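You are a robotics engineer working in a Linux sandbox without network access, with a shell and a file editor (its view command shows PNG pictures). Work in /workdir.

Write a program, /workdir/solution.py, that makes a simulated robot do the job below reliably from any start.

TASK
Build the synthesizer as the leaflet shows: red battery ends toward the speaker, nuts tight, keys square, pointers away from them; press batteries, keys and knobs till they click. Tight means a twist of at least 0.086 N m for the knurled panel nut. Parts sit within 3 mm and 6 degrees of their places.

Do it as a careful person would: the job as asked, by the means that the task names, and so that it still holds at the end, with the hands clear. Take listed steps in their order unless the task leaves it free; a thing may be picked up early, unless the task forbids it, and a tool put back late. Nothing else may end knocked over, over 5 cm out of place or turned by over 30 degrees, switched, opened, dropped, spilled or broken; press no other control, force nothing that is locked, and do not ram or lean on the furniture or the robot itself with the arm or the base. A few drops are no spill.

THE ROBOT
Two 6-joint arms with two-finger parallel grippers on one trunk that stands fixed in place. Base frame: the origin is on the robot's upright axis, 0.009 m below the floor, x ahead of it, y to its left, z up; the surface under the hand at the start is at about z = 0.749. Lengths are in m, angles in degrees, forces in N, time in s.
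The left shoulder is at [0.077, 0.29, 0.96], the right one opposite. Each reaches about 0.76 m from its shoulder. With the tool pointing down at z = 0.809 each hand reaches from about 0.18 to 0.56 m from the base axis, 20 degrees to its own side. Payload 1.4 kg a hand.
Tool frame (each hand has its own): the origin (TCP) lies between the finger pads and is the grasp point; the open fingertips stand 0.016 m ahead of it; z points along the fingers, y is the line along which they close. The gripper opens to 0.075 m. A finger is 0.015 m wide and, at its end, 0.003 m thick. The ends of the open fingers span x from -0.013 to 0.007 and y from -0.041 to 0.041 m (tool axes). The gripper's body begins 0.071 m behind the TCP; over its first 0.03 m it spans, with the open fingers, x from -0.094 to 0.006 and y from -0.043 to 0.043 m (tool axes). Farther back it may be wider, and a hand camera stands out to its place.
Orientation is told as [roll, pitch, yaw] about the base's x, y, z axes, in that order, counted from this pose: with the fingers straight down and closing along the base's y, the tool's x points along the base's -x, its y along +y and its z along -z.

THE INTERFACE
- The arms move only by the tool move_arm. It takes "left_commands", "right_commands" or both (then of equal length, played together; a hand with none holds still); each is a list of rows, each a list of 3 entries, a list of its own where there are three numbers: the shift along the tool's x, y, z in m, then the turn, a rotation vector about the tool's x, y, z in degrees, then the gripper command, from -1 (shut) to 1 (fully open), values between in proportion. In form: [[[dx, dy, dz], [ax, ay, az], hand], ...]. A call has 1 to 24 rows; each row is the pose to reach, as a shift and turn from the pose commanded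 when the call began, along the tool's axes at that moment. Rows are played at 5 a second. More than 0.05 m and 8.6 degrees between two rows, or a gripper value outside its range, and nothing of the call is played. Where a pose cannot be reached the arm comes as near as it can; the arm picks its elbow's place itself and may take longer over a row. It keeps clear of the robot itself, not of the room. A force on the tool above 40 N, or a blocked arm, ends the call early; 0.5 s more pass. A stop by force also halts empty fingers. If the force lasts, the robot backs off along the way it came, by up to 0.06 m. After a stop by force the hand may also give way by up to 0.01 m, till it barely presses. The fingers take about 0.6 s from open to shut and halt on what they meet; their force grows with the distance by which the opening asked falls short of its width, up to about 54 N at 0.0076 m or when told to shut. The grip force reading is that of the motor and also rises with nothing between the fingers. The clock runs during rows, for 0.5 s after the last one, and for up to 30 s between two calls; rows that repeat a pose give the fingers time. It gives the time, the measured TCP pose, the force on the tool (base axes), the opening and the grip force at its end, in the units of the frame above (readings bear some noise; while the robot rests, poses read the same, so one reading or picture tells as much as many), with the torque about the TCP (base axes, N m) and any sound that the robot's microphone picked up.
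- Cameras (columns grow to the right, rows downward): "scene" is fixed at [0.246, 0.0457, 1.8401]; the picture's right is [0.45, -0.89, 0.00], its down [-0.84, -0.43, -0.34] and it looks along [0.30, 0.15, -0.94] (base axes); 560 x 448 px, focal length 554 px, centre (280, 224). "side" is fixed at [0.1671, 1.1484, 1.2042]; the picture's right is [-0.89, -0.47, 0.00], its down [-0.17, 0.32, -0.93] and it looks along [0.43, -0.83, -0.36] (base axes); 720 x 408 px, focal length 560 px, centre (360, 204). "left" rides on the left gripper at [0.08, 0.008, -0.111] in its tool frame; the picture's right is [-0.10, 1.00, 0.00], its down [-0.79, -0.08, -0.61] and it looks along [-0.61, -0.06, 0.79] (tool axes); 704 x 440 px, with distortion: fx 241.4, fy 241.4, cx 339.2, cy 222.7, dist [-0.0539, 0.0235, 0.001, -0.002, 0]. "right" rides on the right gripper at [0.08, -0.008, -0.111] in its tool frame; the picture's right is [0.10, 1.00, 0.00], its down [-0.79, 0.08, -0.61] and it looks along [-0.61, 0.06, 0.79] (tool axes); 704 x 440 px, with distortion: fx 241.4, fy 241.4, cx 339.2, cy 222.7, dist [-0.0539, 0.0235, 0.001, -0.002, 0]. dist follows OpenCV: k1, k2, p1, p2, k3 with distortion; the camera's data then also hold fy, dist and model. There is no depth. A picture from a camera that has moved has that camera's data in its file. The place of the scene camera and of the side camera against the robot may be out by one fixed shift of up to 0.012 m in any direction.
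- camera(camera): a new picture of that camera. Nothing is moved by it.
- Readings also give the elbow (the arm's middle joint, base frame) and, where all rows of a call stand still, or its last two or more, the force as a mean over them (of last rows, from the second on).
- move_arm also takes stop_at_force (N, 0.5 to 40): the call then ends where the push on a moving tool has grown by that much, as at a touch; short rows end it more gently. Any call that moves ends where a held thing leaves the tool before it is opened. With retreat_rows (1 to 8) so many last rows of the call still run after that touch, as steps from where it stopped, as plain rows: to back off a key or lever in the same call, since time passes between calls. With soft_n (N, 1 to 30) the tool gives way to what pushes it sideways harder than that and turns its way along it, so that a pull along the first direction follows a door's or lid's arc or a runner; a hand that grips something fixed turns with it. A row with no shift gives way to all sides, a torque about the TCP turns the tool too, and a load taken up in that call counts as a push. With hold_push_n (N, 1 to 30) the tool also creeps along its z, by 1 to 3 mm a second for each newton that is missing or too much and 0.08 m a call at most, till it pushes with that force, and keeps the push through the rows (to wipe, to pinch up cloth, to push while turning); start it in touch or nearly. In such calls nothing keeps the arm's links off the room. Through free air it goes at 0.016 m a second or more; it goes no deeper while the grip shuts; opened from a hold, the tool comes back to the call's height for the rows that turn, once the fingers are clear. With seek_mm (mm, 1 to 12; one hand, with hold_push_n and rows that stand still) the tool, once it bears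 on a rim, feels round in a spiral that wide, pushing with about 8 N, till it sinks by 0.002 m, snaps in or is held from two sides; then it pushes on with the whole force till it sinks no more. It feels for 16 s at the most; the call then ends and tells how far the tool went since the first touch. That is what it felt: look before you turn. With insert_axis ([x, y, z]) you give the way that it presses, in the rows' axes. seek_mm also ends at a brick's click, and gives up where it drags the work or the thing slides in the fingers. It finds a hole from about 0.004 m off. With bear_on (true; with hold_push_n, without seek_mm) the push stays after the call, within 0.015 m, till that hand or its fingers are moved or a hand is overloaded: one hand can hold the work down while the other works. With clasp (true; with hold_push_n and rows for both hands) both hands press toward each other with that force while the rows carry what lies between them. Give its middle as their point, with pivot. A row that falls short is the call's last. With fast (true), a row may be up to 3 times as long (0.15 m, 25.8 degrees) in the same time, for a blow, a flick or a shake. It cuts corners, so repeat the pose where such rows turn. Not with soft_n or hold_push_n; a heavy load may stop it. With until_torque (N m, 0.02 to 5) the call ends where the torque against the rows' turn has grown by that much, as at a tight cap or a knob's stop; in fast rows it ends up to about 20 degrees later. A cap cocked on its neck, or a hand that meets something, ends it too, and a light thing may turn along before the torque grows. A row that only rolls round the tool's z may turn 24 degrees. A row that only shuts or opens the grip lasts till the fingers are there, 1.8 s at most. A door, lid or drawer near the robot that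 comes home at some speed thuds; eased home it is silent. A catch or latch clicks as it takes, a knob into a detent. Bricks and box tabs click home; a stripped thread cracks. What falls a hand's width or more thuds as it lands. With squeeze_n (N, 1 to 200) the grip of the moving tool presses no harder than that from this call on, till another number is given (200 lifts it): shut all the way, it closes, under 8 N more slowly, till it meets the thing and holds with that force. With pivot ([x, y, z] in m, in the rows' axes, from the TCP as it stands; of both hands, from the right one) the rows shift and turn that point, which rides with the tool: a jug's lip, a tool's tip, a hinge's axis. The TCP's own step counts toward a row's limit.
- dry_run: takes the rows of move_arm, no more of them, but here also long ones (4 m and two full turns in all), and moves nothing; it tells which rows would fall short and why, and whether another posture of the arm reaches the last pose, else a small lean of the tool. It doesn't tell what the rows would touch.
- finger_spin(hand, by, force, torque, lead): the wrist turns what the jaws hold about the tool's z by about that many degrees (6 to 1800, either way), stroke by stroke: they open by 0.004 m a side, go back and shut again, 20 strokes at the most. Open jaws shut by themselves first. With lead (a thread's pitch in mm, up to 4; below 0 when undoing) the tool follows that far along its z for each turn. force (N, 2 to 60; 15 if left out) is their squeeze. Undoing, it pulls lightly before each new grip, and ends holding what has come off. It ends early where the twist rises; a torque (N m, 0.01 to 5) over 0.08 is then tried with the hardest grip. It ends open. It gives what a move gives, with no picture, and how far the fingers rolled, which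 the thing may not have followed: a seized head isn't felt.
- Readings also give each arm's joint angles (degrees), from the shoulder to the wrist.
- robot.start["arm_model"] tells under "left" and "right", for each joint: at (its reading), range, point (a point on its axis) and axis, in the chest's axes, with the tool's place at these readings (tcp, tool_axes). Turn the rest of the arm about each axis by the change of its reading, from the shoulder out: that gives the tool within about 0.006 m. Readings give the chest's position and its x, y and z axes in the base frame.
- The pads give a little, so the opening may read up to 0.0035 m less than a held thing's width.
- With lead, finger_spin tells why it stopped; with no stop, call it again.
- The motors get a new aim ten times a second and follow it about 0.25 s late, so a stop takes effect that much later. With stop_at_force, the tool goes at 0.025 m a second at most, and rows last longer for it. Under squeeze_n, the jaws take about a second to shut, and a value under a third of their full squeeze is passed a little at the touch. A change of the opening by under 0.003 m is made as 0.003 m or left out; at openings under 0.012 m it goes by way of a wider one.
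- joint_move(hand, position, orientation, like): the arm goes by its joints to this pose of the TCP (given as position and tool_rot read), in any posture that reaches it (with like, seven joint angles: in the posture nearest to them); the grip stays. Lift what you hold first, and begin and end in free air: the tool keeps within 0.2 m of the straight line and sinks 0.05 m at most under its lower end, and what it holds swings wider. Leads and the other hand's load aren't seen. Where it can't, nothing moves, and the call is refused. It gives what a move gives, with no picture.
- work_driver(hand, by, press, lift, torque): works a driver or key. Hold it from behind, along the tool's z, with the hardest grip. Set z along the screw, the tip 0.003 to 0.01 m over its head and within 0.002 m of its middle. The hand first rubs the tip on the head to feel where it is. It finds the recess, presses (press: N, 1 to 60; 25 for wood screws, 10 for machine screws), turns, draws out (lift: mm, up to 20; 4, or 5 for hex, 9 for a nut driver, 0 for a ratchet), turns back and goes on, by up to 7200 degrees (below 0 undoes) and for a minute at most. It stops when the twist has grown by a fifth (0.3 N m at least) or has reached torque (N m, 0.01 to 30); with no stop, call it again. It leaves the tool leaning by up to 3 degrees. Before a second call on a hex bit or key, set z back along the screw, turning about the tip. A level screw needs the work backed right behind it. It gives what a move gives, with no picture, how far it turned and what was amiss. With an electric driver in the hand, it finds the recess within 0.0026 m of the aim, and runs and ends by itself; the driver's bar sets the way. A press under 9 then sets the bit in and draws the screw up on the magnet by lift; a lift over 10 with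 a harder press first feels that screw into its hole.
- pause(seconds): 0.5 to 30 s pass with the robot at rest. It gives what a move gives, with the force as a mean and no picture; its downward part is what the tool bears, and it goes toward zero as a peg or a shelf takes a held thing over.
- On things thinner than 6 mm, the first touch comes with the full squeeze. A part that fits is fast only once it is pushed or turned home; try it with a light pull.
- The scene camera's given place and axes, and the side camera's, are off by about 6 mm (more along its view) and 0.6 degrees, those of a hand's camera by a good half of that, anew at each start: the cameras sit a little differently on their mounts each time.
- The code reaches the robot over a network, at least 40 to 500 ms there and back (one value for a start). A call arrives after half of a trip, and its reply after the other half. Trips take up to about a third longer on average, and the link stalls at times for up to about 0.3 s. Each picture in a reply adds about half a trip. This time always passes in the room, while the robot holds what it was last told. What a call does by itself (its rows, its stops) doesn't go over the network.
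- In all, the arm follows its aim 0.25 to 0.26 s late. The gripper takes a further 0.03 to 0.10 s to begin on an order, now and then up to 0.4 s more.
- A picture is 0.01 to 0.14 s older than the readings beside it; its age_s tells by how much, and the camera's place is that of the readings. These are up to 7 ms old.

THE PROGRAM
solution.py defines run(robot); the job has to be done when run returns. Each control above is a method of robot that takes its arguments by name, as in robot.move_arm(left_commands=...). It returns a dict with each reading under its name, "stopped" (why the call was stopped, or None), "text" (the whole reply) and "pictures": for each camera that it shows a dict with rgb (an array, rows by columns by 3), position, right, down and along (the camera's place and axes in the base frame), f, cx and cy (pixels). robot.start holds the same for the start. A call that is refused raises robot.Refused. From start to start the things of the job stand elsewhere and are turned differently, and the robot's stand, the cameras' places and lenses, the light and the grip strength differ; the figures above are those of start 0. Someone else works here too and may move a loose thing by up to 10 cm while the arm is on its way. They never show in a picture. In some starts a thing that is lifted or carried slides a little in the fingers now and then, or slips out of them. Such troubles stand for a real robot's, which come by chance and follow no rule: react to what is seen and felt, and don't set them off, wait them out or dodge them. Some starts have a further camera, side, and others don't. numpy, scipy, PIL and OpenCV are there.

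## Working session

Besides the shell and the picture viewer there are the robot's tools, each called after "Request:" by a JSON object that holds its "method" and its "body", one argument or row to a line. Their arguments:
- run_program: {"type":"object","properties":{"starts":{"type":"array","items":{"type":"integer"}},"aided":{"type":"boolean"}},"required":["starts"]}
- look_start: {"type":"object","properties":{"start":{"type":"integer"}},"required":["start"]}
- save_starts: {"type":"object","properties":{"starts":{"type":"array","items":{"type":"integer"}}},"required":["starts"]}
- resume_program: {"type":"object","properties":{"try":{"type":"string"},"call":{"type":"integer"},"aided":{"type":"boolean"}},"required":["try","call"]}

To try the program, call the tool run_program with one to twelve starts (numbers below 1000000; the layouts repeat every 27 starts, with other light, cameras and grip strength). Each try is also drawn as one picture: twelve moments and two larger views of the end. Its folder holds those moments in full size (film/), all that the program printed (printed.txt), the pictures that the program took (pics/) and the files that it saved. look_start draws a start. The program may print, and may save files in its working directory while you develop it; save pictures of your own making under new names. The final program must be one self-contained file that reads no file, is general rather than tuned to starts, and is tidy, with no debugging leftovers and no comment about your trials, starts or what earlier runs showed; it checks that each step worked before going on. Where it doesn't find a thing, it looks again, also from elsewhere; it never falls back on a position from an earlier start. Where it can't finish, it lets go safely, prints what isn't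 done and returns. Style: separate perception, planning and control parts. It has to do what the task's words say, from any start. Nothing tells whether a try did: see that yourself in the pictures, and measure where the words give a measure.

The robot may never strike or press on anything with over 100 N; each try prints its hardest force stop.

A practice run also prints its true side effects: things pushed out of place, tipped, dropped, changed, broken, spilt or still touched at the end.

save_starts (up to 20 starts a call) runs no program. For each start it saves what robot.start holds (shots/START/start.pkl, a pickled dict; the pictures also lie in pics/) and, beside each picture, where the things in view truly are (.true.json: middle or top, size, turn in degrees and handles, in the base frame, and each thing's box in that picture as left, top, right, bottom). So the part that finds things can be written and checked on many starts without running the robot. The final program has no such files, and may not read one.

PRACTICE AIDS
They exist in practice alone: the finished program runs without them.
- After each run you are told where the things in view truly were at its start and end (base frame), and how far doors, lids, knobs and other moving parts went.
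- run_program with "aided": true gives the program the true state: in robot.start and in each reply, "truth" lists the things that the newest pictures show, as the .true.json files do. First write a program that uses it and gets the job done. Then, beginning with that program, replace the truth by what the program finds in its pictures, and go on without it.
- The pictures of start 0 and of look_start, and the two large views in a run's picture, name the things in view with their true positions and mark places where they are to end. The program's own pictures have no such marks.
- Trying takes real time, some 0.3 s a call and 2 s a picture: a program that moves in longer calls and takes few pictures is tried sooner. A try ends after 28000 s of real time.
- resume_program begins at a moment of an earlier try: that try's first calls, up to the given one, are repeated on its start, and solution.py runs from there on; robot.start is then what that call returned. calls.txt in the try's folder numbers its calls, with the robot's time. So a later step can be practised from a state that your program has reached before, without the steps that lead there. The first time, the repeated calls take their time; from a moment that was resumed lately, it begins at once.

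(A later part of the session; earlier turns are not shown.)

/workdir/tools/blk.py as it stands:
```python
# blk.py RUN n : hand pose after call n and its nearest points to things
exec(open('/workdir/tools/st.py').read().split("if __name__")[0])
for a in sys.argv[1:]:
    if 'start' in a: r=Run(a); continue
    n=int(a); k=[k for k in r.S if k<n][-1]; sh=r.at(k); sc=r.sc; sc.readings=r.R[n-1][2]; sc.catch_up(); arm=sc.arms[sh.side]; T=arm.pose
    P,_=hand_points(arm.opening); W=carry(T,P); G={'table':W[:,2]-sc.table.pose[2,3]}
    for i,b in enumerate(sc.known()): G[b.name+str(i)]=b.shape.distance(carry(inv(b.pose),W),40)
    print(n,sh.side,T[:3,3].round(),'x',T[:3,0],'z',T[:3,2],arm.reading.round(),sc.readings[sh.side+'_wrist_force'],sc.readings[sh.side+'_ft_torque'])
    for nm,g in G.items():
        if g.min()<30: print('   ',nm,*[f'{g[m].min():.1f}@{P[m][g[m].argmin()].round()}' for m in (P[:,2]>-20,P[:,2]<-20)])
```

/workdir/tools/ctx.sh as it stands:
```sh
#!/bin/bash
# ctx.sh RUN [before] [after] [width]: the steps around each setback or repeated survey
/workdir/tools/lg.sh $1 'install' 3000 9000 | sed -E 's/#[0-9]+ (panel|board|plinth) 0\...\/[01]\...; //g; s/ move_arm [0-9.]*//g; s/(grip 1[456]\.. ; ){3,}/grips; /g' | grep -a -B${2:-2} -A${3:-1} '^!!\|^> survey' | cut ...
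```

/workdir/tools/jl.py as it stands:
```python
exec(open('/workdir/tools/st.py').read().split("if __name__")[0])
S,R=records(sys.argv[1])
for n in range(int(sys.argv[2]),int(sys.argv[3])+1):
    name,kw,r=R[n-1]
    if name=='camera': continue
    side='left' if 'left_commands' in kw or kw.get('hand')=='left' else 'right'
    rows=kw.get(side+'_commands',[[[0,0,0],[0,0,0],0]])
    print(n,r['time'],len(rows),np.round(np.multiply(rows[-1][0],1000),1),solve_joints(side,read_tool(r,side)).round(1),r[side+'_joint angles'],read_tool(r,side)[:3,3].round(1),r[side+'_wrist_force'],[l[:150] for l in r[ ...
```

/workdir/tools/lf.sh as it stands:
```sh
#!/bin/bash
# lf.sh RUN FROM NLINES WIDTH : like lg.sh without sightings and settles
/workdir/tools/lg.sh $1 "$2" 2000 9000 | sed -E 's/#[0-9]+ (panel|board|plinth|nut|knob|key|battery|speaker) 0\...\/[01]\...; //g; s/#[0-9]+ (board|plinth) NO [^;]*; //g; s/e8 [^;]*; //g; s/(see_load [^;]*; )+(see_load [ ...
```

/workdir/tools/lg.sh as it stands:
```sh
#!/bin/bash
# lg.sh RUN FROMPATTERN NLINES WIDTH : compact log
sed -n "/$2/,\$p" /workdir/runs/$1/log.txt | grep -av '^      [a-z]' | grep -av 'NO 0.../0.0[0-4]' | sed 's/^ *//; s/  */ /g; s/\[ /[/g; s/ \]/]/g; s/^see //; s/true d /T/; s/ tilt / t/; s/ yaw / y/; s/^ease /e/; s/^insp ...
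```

```bash
cd /workdir && bash tools/lf.sh 027_start109 'install nut' 30 330; bash tools/lf.sh 027_start113 'install front' 30 330
```

```text
> inspect nut #289; sight nut 0 0.66@320,-53,t90 0.54@322,-53,t90; in table [320.4 -53.1 15.3] [179.7 89.8 1.4][T[-15.6 -6.1 12.8] y93.7 t90]; 
> pick nut Move(6.1 right w18 t60 x-10 relay to [292. 0. 754.] 90) #296; grip 0.0 ; 
!! pick Setback the nut isn't well between the fingers #302; 
> inspect nut #304; sight nut 0 0.59@328,-55,t90 0.45@330,-55,t90; in table [328.2 -55.4 8.3] [148. 90. -45.2][T[-12.8 -4.4 5.8] y53.0 t90]; 
> pick nut Move(11.1 left w18 t80 x-11 relay to [436. 288. 754.] -60) #311; grip 15.8 ; 
> lay nut Move(11.1 left w18 t80 x-11 relay to [436. 288. 754.] -60) #324; L True [0.1 0.1 0.2 0.1 -1.4 -0.3]; e5 [1.7 -0. 1.6] ; 
> inspect nut #330; sight nut 0 0.39@438,285,t90 0.27@434,283,t90; sight nut 51 0.44@350,224,t0 0.44@350,228,t0; in table [438.2 285.2 8.] [-148.3 89.9 4.3][T[-7.8 -3.8 5.5] y-61.3 t52]; 
> pick nut Move(16.6 left w18 t80 x-11 relay to [400. -144. 762.] 30) #336; #341 nut NO 0.36/0.76; grip 16.9 ; 
> lay nut Move(16.6 left w18 t80 x-11 relay to [400. -144. 762.] 30) #345; #348 nut NO 0.35/0.54; L False [0.9 -0. 0.8 -0. 0.4 0.]; e5 [-0.2 -1.4 -0.3] ; 
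> inspect nut #351; sight nut 0 0.42@399,-145,t0 0.39@399,-146,t0; sight nut 51 0.30@399,-145,t0 0.15@448,-211,t39; in table [399. -145.2 14.5] [-4.7 -0.1 -0.][T[-18. -3.2 4.] y-67.7 t52]; 
> pick nut Move(2.4 right w18 t0 x0 relay) #359; #361 nut NO 0.34/0.71; 
!! pick Setback the nut isn't where it was #361; 
> inspect nut #363; sight nut 0 0.42@400,-145,t0 0.38@400,-145,t0; sight nut 51 0.30@400,-145,t0 0.00@431,-222,t90; in table [399.7 -145.2 14.6] [-5.6 -0.1 0.][T[-17.3 -3.2 4.1] y-68.6 t52]; 
> pick nut Move(2.4 right w18 t0 x0 relay to [292. 0. 754.] 0) #369; grip 17.7 ; 
> lay nut Move(2.4 right w18 t0 x0 relay to [292. 0. 754.] 0) #376; #378 nut NO 0.38/0.57; L False [0. 0. -0.6 0. -0.1 0.]; e5 [0.7 -0.2 0.9] ; 
> inspect nut #381; sight nut 0 0.40@293,2,t0 0.39@293,2,t0; sight nut 51 0.35@343,157,t90 0.28@293,2,t0; in table [292.8 2. 6.4] [-4.8 -0.1 0.][T[-16.2 -1. 3.9] y-72.8 t52]; 
> pick nut Move(0.3 left w18 t0 x0 final to [334. 344. 809.] 0) #387; grip 17.7 ; 
> fit nut Move(0.3 left w18 t0 x0 final to [334. 344. 809.] 0) #398; #404 nut NO 0.39/0.54; L False [-0.9 0. -0.7 0. -0.1 0.]; e2 [0.9 0.2 12.9] o0; rub [0.7 -0.2 0.6]; rub [2.7 -3.2 -1.6]; rub [3.9 -4.9 -1.7]; L True [-0.7 1.2 -1.1 1.1 -2.2 -0.5]; e2 [5.5 -2. 8.] o-1.4; fit False ; sits False [5.3 10.5 2.7 -3.9 -0.1 90.7] [T[-1
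> inspect nut #418; sight nut 0 0.78@347,337,t0 0.18@419,353,t90; in table [346.8 337.1 61.5] [-12.8 0.1 0.][T[-9.2 -3.9 5.9] y-90.8 t0]; sits False [5.6 12.5 0.3 -0. 0.1 77.3] [T[-9.2 -3.9 5.9] y-90.8 t0]; 
> pick nut Move(0.3 left w18 t0 x0 final to [334. 343. 809.] -0) #424; grip 15.8 ; 
> fit nut Move(0.3 left w18 t0 x0 final to [334. 343. 809.] -0) #432; L True [-0.6 -0.5 0.3 -0.8 0.8 -0.]; e2 [1.5 0.3 7.] o0; fit False ; sits True [0. 0.7 3.4 0.6 -1.8 89.8] [T[-9. -2.3 4.1] y-90.2 t0]; True; sits False [0. 0.7 3.4 0.6 -1.8 89.8] [T[-9. -2.3 4.1] y-90.2 t0]; 
> tighten nut #441; grips; # 515 TORQUE; grip 14.8 ; # 523 TORQUE; wrench True lag 2.1 T [-0.01, 0.22, 0.16]; sits True [1.1 0. 1. 1.7 -0.4 89.9] [T[-9.4 -3. 6.7] y-75.4 t0]; 
!! install Lost the nut can't be brought home #531; 
!! SKIPPED nut; 
> inspect nut #531; sight nut 0 0.90@335,-164,t0 0.82@335,-164,t0; in table [335.2 -163.9 14.5] [-0.6 -0.1 0.2][T[-14.8 -4.9 5.] y1.4 t0]; 
> pick nut Move(1.0 right w18 t0 x0 final to [335. 109. 809.] 134) #542; grip 15.4 ; 
> fit nut Move(1.0 right w18 t0 x0 final to [335. 109. 809.] 134) #549; L True [-0.3 0.2 -0.2 0. 0.5 0.1]; e2 [-0.4 -0.4 6.4] o0; fit False ; sits True [0.4 -0.5 3.6 -0.2 -4.9 -134.8] [T[-11.2 -5.1 4.3] y-8.3 t0]; True; sits False [0.4 -0.5 3.6 -0.2 -4.9 -134.8] [T[-11.2 -5.1 4.3] y-8.3 t0]; 
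> tighten nut #559; grips; # 637 TORQUE; grip 15.4 ; # 645 TORQUE; wrench True lag 2.1 T [0.22, 0.17, 0.17]; sits True [0.1 0.5 -1. 1.9 -2.3 -135.] [T[-13. -1.3 4.7] y11.2 t0]; True; sits True [0.1 0.5 -1. 1.9 -2.3 -135.] [T[-13. -1.3 4.7] y11.2 t0]; 
> inspect red knob #653; sight red knob 0 0.71@492,43,t90; in table [491.9 43.1 9.3] [175.2 32. 89.8][T[-11.1 -5.9 5.8] y0.2 t90]; 

> inspect front panel #193; in table [531. -113.2 14.6] [-95.3 0.4 -0.7][T[-11. -4.2 1.3] y0.7 t0]; 
> pick front panel Move(3.1 right w58 t20 x23 relay) #200; grip 57.2 ; 
> lay front panel Move(3.1 right w58 t20 x23 relay) #208; L True [0.8 -0.1 -1.6 -0. 0.1 0.5]; e5 [0.1 0.1 2.4] ; 
> inspect front panel #213; in table [291.3 150.9 66.5] [-90.2 -0.3 2.3][T[-7.7 1.9 5.2] y-0.2 t2]; sits False [53.6 1.7 14.8 2.3 -0.3 -0.2] [T[-7.7 1.9 5.2] y-0.2 t2]; 
> pick front panel Move(0.3 left w58 t0 x0 final) #220; grip 57.2 ; 
> fit front panel Move(0.3 left w58 t0 x0 final) #227; # 228 the held thing left the tool; the commanded pose is now the []; 
!! fit Setback stopped in row 3 (left hand): the held thing left the tool; the commanded pose is now the measured one #228; 
> inspect front panel #231; in table [364.9 206.7 0.8] [-90.7 -0. 0.6][T[-7.1 2.7 5.5] y0.3 t0]; sits False [-2.3 75.3 -50.9 0.6 -0. -0.7] [T[-7.1 2.7 5.5] y0.3 t0]; 
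> drag front panel Move(6.8 right w0 t30 x63 relay to [360. 199. 749.] -99) #239; e3 [1.5 1.8 3.1] ; 
> inspect front panel #255; in table [361.3 201.9 0.8] [-90.7 -0. 0.6][T[-6.7 2.9 5.5] y0.3 t0]; sits False [2.5 71.8 -50.9 0.6 -0. -0.7] [T[-6.7 2.9 5.5] y0.3 t0]; 
> drag front panel Move(9.9 right w0 t25 x61 relay to [357. 194. 749.] -99) #263; e3 [0.7 1.5 3.7] ; 
> inspect front panel #279; in table [358.5 195.1 0.8] [-90.1 -0. 0.6][T[-7.5 2.1 5.5] y-0.1 t0]; sits False [9.2 69. -50.9 0.6 -0. -0.1] [T[-7.5 2.1 5.5] y-0.1 t0]; 
> drag front panel Move(30.1 left w0 t5 x-59 relay to [340. 202. 749.] -82) #287; e3 [1.9 0.6 5.2] ; 
> inspect front panel #299; in table [358. 196. 0.8] [-89.9 -0. 0.6][T[-7. 3. 5.5] y0.1 t0]; sits False [8.4 68.5 -50.9 0.6 -0. 0.1] [T[-7. 3. 5.5] y0.1 t0]; 
> drag front panel Move(30.1 left w0 t5 x-59 relay to [339. 203. 749.] -82) #305; e3 [2. 0.2 5.] ; 
> inspect front panel #316; in table [357.2 196.4 0.7] [-89.6 -0. 0.6][T[-6.8 2.4 5.5] y0.4 t0]; sits False [8.1 67.7 -51. 0.6 -0. 0.4] [T[-6.8 2.4 5.5] y0.4 t0]; 
> drag front panel Move(30.1 left w0 t5 x-59 relay to [338. 203. 749.] -81) #322; e3 [1.2 -0. 5.2] ; 
> inspect front panel #333; in table [356.2 197.2 0.7] [-89.2 -0. 0.6][T[-6.8 2.2 5.4] y-0.2 t0]; sits False [7.4 66.6 -51. 0.6 -0. 0.8] [T[-6.8 2.2 5.4] y-0.2 t0]; 
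> drag front panel Move(30.1 left w0 t5 x-59 relay to [337. 204. 749.] -81) #339; e3 [1.1 0.3 5.2] ; 
!! install Lost the front panel can't be brought home #352; 
LEFT 12; mem 273 cpu 92 calls 355 time 850.8; 
```

```bash
cd /workdir && bash tools/lf.sh 027_start108 'install key' 36 260; bash tools/ctx.sh 027_start116 2 0 330 | tail -12
```

```text
> inspect key #1225; sight key 0 0.74@405,71,t0 0.26@301,-40,t0; in table [405.3 71.2 6.1] [40.4 0.1 0.][T[0.3 -5.8 1.6] y179.4 t0]; 
> pick key Move(5.6 left w18 t20 x0 relay to [400. 360. 758.] 150) #1231; 
!! pick Setback the fingers don't get around the key #1238; 
> inspect key #1240; sight key 0 0.67@405,71,t0 0.38@299,-40,t0; in table [405.1 71.4 6.2] [40.9 0.1 -0.][T[0.1 -5.6 1.6] y179.9 t0]; 
> pick key Move(6.7 right w18 t0 x0 relay to [340. -36. 758.] -60) #1246; 
!! pick Setback the fingers don't get around the key #1257; 
> inspect key #1259; sight key 0 0.65@405,71,t0 0.25@301,-40,t0; in table [405.1 71.2 6.2] [40.6 0.1 0.][T[0.1 -5.8 1.6] y179.6 t0]; 
> pick key Move(7.6 left w18 t20 x0 relay to [400. 360. 758.] 150) #1267; 
!! pick Setback the fingers don't get around the key #1274; 
> inspect key #1276; sight key 0 0.64@405,71,t0 0.40@305,-29,t0; in table [405. 71.3 6.2] [39.7 0.3 -0.1][T[-0. -5.7 1.6] y178.7 t0]; 
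> pick key Move(9.7 right w18 t10 x-0 relay to [340. -36. 758.] -60) #1282; grip 17.4 ; 
> lay key Move(9.7 right w18 t10 x-0 relay to [340. -36. 758.] -60) #1295; #1297 key NO 0.29/0.45; L False [0.3 0. 2.3 -0. -0. -0.]; e5 [-0.4 -0.2 0.4] ; 
> inspect key #1300; sight key 0 0.79@340,-37,t0 0.27@335,18,t0; in table [340.4 -36.8 6.2] [31. 0. 0.1][T[-0.6 -5.8 1.6] y-90.0 t0]; 
> pick key Move(0.3 left w18 t0 x0 final to [356. 265. 815.] -16) #1306; grip 17.4 ; 
!! INJECT plinth 38 44 8; 
> fit key Move(0.3 left w18 t0 x0 final to [362. 233. 815.] -8) #1315; #1317 panel NO 0.10/0.70; 
!! fit Displaced the plinth isn't where it was #1317; 
> lay key Move(0.0 left w18 t0 x0 relay to [341. -36. 757.] 32) #1318; L True [-0.7 0.1 0.8 0.1 0.4 -0.6]; e5 [0.2 0. 0.8] ; 
> bring_plinth 60 #1323; 
> inspect plinth #1323; long_thing True front panel in table [336.5 143.3 52.2] [-105. 0.2 0.]; in table [337.2 143. 0.] [-105.2 0. 0.][T[2.2 -4. 2.5] y-0.2 t0]; 
> inspect key #1329; sight key 0 0.74@340,-36,t0 0.10@310,-2,t0; in table [340.5 -36.5 6.1] [30.8 0.1 -0.2][T[-0.5 -5.5 1.6] y-91.2 t0]; 
> pick key Move(0.3 left w18 t0 x0 final to [344. 223. 815.] -15) #1335; grip 17.4 ; 
> fit key Move(0.3 left w18 t0 x0 final to [344. 223. 815.] -15) #1343; L True [1.2 0.1 0.2 0.1 -1. -0.1]; e2 [-0.4 -0.2 9.7] o0; rub [-0.4 -0.9 0.3]; rub [0.7 -2.1 -0.]; rub [-1.4 0.2 -3.6]; e2 [-2.2 0.7 2.6] o0; # 1359 ['heard: snap']; press snapped True; fi
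> inspect key #1363; sight key 0 0.70@565,39,t27 0.15@642,14,t0; in table [565.4 38.6 9.3] [23.3 13.8 -23.7][T[0.4 -8.4 -0.3] y-178.7 t29]; 
> pick key Move(8.4 left w18 t10 x0 relay to [400. 324. 758.] 90) #1369; 
!! pick Setback out of reach #1371; 
> inspect key #1373; sight key 0 0.64@565,38,t28 0.22@641,13,t0; in table [565.4 38.5 9.] [118.8 23.4 15.3][T[0.4 -8.5 -0.7] y-83.2 t29]; 
> pick key Move(13.4 left w18 t20 x0 relay to [400. 324. 758.] 150) #1379; grip 12.2 ; 
!! pick Setback the key isn't well between the fingers #1388; 
> inspect key #1390; sight key 0 0.48@566,48,t90 0.46@566,47,t90; in table [565.7 47.7 9.] [-63.1 89.9 176.7][T[0.7 -4.3 2.5] y86.9 t90]; 
!! plan Setback the key is out of reach #1396; 
> inspect key #1398; sight key 0 0.45@566,46,t90 0.18@567,43,t13; sight key 51; in table [565.6 46.1 8.7] [-160.5 89.9 82.5][T[0.6 -5.9 2.3] y-10.5 t90]; 
!! plan Setback the key is out of reach #1404; 
> inspect key #1406; sight key 0 0.48@566,44,t90 -0.06@544,-87,t0; in table [565.9 44. 8.8] [-90.1 89.9 151.3][T[0.9 -8. 2.3] y59.9 t90]; 
!! plan Setback the key is out of reach #1412; 
!! pick Setback the blue knob isn't where it was #640; 
--
> inspect key #715 t1962; sight key 0 0.70@463,-5,t0 0.12@495,-29,t0; in table [462.5 -5. 6.2] [8.2 0.2 -0.][T[9.5 -1. 1.8] y-179.8 t0]; 
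> pick key Move(1.8 left w18 t10 x0 final to [279. 235. 807.] 1) #723 t1977; #726 key 0.52/0.81; e8 [-14.9 1.6 -5.] ; e8 [-13.6 1.6 -4.8] ; e8 [-10.7 0.7 -5.2] ; #730 key 0.57/0.80; e8 [-8.6 -1.6 9.2] ; 
!! pick Setback the fingers don't get around the key #733; 
--
> inspect key #757 t2069; sight key 0 0.79@269,-35,t0 0.05@355,142,t90; in table [268.9 -35. 6.1] [30. 0. 0.1][T[8.9 1. 1.8] y-180.0 t0]; 
> pick key Move(1.2 left w18 t10 x2 final to [279. 234. 807.] 91) #763 t2082; #768 key 0.68/0.97; e8 [-3.3 5.2 -17.5] ; e8 [-5.3 5.1 -16.8] ; e8 [-4.1 4. -13.7] ; #772 key 0.55/0.71; e8 [-0.1 0.9 -3.] ; e8 [0.4 -0.2 -4.2] ; e8 [-0.7 0.6 -5.3] ; e8 [-0.9 1.9 -6.2] ; e8 [-1.7 -0.1 -7.2] ; e8 [-3.4 1.5 -7.9] ; e8 [-2. 2.5 -8.] ; gr
!! pick Setback the key isn't well between the fingers #780; 
> inspect key #782 t2143; sight key 0 0.51@269,-34,t90 0.18@359,153,t0; in table [268.8 -34.3 8.9] [90. 89.8 -29.][T[8.8 -0.3 1.7] y-120.0 t90]; 
> pick key Move(8.4 right w18 t70 x-11 relay to [268. -36. 750.] 120) #788 t2154; #792 key 0.64/0.86; e8 [1.6 0.5 8.] ; e8 [1.5 -0.4 7.8] ; e8 [2. -0.5 7.4] ; #796 key 0.62/0.88; e8 [2.7 -0.2 23.3] ; e8 [4.1 -0.4 25.2] ; e8 [5.4 -0.6 27.5] ; 
!! pick Setback the fingers don't get around the key #799; 
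```

```bash
cd /workdir && python tools/jl.py 027_start116 720 729 | cut -c1-330; python tools/jl.py 027_start116 762 770 | cut -c1-330; python tools/jl.py 027_start116 789 798 | cut -c1-330; python tools/blk.py 027_start108 1237 1256 1273
```

```text
720 1972.8 12 [-19.4   8.9  13.5] [-38.1  46.5  75.6  38.2   5.4  -1.2] [38.1, 46.5, 0.0, 75.6, 38.2, 84.7, 1.2] [435.6 -15.7 822.2] [-0.9, 0.4, 0.3] ["left joints allow a turn about the tool's z of: [120.0, -120.0]"]
722 1977.2 13 [19.8 19.1 -8.5] [-38.9  48.7  71.1  53.6 -15.1 -60. ] [38.9, 48.7, 0.0, 71.1, 53.6, 105.1, 60.0] [427.7  11.4 819.5] [0.3, -0.6, -0.1] ["left joints allow a turn about the tool's z of: [180.0, -50.0]"]
724 1985.4 24 [  6.3 -14.7  44.6] [-37.5  64.9  51.   62.   12.5  43.5] [37.4, 64.9, 0.0, 51.1, 62.0, 77.5, -43.5] [439.2   1.4 775.1] [0.5, -0.6, 0.4] ["left joints allow a turn about the tool's z of: [70.0, -170.0]"]
725 1986.6 1 [0. 0. 0.] [-37.4  64.8  51.2  61.9  12.6  43.5] [37.4, 64.8, 0.0, 51.1, 61.9, 77.5, -43.5] [439.3   1.5 775.1] [0.3, -0.1, 1.5] ["left joints allow a turn about the tool's z of: [70.0, -170.0]"]
727 1991.7 16 [ 1.8  4.5 18.4] [-37.2  65.4  50.4  62.1  13.2  42.9] [37.2, 65.4, 0.0, 50.3, 62.1, 76.8, -42.8] [439.7   0.7 773.5] [-4.9, 3.3, 6.9] ["left joints allow a turn about the tool's z of: [70.0, -160.0]"]
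728 1995.4 14 [-1.2  3.5 -1.2] [-37.4  65.1  50.8  61.5  12.3  42.8] [37.4, 65.2, 0.0, 50.8, 61.5, 77.7, -42.8] [441.    0.7 773.6] [0.1, -0.5, 9.1] ["left joints allow a turn about the tool's z of: [70.0, -160.0]"]
729 1999.3 14 [-1.1  3.2 -1.2] [-37.7  65.4  50.4  61.2  11.2  42.8] [37.7, 65.4, 0.0, 50.4, 61.2, 78.8, -42.7] [443.9  -0.2 773.1] [-3.0, 1.2, 6.6] ["left joints allow a turn about the tool's z of: [70.0, -160.0]"]
762 2081.8 9 [0.1 1.2 0.4] [ 45.4  14.4 123.1  21.9 -23.2 -41.4] [45.4, 14.4, 0.0, 123.1, 21.9, 66.8, -41.5] [277.2 -24.7 840.9] [0.5, 0.1, -0.1] ["right joints allow a turn about the tool's z of: [170.0, -70.0]"]
764 2089.2 24 [ 348.3   57.8 -303.3] [-46.1   6.5 111.1  61.9  -1.3  -2.1] [-46.1, 6.6, 0.0, 111.1, 61.9, 88.7, -2.1] [ 236.9 -480.7  921. ] [1.0, -2.0, -0.2] ["right joints allow a turn about the tool's z of: [120.0, -120.0]"]
765 2090.5 2 [  5.4 -18.6  -5.1] [-50.    6.4 110.7  63.8  -0.2  -0.4] [-50.0, 6.4, 0.0, 110.7, 63.8, 89.8, -0.4] [ 219.2 -489.   924.7] [1.2, -0.3, -1.4] ["right joints allow a turn about the tool's z of: [120.0, -120.0]"]
766 2096.2 24 [ 224.4 -353.9   77.8] [-37.2  28.4  97.4  56.7  10.8  72.4] [37.3, 28.4, 0.0, 97.4, 56.7, 79.2, -72.3] [348.7  93.1 853. ] [-1.7, 1.5, 0.0] ["left joints allow a turn about the tool's z of: [40.0, -200.0]"]
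767 2099.0 9 [-126.2  -36.5   99.9] [-59.4  38.4  98.5  45.9  13.3  90.3] [59.4, 38.4, 0.0, 98.5, 45.9, 76.7, -90.3] [258.8 -27.4 783. ] [-0.2, 0.4, 1.0] ["left joints allow a turn about the tool's z of: [20.0, -220.0]"]
769 2103.8 16 [ 5.3  1.6 18.6] [-59.2  41.3  99.4  43.   13.3  91.2] [59.2, 41.3, 0.0, 99.4, 43.0, 76.8, -91.1] [259.4 -24.8 761.4] [-1.0, 2.0, 1.5] ["left joints allow a turn about the tool's z of: [20.0, -220.0]"]
770 2107.5 14 [-0.9  1.5 -4.4] [-59.6  41.1  99.5  43.1  13.   91.1] [59.5, 41.2, 0.0, 99.4, 43.2, 77.0, -91.1] [257.4 -24.9 762.1] [-0.4, 0.8, 1.0] ["left joints allow a turn about the tool's z of: [20.0, -220.0]"]
789 2160.9 21 [ 45.5 532.6 -88.8] [ 49.9   6.9 109.7  63.4  -0.4  -0.2] [-49.9, 6.9, 0.0, 109.7, 63.4, 90.4, 0.3] [222.7 494.5 925.8] [-0.4, 1.1, 0.7] ["left joints allow a turn about the tool's z of: [120.0, -120.0]"]
790 2166.7 24 [293.5 324.6  75.1] [ 60.7  34.4  94.9  63.8  14.2 -49.7] [60.7, 34.4, 0.0, 94.9, 63.8, 104.2, -49.6] [279.2 -59.  854.5] [0.7, -0.7, -0.2] ["right joints allow a turn about the tool's z of: [170.0, -60.0]"]
791 2168.4 4 [-39.5   7.4  40.7] [ 65.7  41.2  96.3  56.2  14.9 -51.5] [65.7, 41.2, 0.0, 96.2, 56.3, 104.9, -51.5] [262.6 -36.5 805.8] [0.0, 0.0, 0.6] ["right joints allow a turn about the tool's z of: [180.0, -10.0]"]
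793 2173.3 16 [-7.4 -0.7 17.5] [ 65.9  43.6  96.9  54.2  16.6 -51.8] [65.8, 43.6, 0.0, 97.0, 54.1, 106.6, -51.8] [264.9 -40.  790.8] [-0.6, -0.9, 1.7] ["right joints allow a turn about the tool's z of: [180.0, -10.0]"]
794 2177.0 14 [-0.8  0.4  1.8] [ 65.7  43.7  96.9  54.4  16.5 -51.7] [65.7, 43.7, 0.0, 96.9, 54.3, 106.5, -51.7] [264.8 -40.9 790.6] [-0.1, -1.4, 1.8] ["right joints allow a turn about the tool's z of: [180.0, -10.0]"]
795 2180.8 14 [-1.   0.2  1.7] [ 65.6  43.5  97.2  53.9  16.3 -52.1] [65.6, 43.5, 0.0, 97.2, 53.9, 106.3, -52.1] [265.3 -41.  790.1] [-0.9, -1.7, 2.5] ["right joints allow a turn about the tool's z of: [180.0, -10.0]"]
797 2185.6 16 [-6.8 -0.4 17. ] [ 66.2  44.2  96.8  54.1  18.  -51.6] [66.2, 44.2, 0.0, 96.8, 54.1, 108.0, -51.6] [266.3 -40.5 789.7] [-2.6, -3.7, 13.0] ["right joints allow a turn about the tool's z of: [90.0, -10.0]"]
798 2189.4 14 [-1.4  1.   1.5] [ 66.4  44.3  96.9  53.9  18.5 -51.2] [66.4, 44.3, 0.0, 96.9, 53.9, 108.5, -51.2] [266.4 -40.6 789.7] [-2.2, -2.0, 14.0] ["right joints allow a turn about the tool's z of: [90.0, 0.0]"]
1237 left [402.  74. 772.] x [-0.61  0.71 -0.34] z [ 0.22 -0.26 -0.94] [-33.  37. 106.  18.   5.  17.] [-0.6, 1.1, 3.0] [-0.04, 0.07, -0.03]
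    table 5.2@[ 6. 17. 14.] 38.6@[  5.  26. -21.]
    right tray1 1.1@[ -5. -15.  14.] 30.8@[  5. -16. -21.]
    plinth2 24.4@[  5. -21.  -6.] 28.6@[  5. -26. -21.]
    circuit board6 32.4@[  5. -22. -13.] 18.5@[  6. -33. -40.]
    front panel7 32.8@[  5. -22. -13.] 13.8@[  6. -37. -50.]
    nut8 40.0@[ 6. 15. 14.] 26.5@[  6. -43. -71.]
    yellow knob11 40.0@[ 6. 15. 14.] 23.1@[  88.   20. -108.]
    blue knob13 40.0@[ 6. 15. 14.] 25.8@[  74.   -7. -108.]
    key16 3.9@[ 6. 15. 14.] 26.0@[  5.  26. -21.]
1256 right [410.  71. 777.] x [ 0.64 -0.77 -0.01] z [ 0.    0.01 -1.  ] [ 53.  68.  45.  64.  -1. -76.] [2.6, 0.0, 4.7] [0.27, 0.38, 0.02]
    table 10.8@[ 6. 17. 14.] 46.2@[  5.  26. -21.]
    right tray1 2.8@[ 6. 17. 14.] 38.2@[  5.  26. -21.]
    plinth2 25.6@[-17.  18.   0.] 28.6@[-36.  22. -21.]
    speaker5 38.6@[-29.  20. -13.] 22.2@[-45.  25. -30.]
    circuit board6 25.9@[-29.  20. -13.] 11.7@[-45.  25. -30.]
    front panel7 26.3@[-29.  20. -13.] 10.5@[-45.  25. -30.]
    nut8 40.0@[ 6. 15. 14.] 28.9@[-40.  43. -71.]
    yellow knob11 40.0@[ 6. 15. 14.] 26.5@[-110.  -26.  -71.]
    blue knob13 33.8@[-29.  20. -13.] 6.9@[-64.  18. -50.]
    key16 2.8@[-5. 15. 14.] 33.6@[  5.  26. -21.]
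1273 left [402.  73. 772.] x [-0.6   0.72 -0.35] z [ 0.22 -0.27 -0.94] [-33.  37. 106.  18.   5.  18.] [-1.5, 1.0, 2.8] [-0.02, 0.04, 0.01]
    table 5.2@[ 6. 17. 14.] 38.5@[  5.  26. -21.]
    right tray1 1.2@[ -5. -15.  14.] 30.8@[  5. -16. -21.]
    plinth2 24.9@[  5. -21.  -6.] 29.0@[  5. -26. -21.]
    circuit board6 32.9@[  5. -22. -13.] 18.8@[  6. -33. -40.]
    front panel7 33.2@[  5. -22. -13.] 14.1@[  6. -37. -50.]
    nut8 40.0@[ 6. 15. 14.] 26.7@[  6. -43. -71.]
    yellow knob11 40.0@[ 6. 15. 14.] 21.9@[  88.   20. -108.]
    blue knob13 40.0@[ 6. 15. 14.] 25.3@[  74.   -7. -108.]
    key16 3.6@[ 6. 15. 14.] 26.0@[  5.  26. -21.]
```

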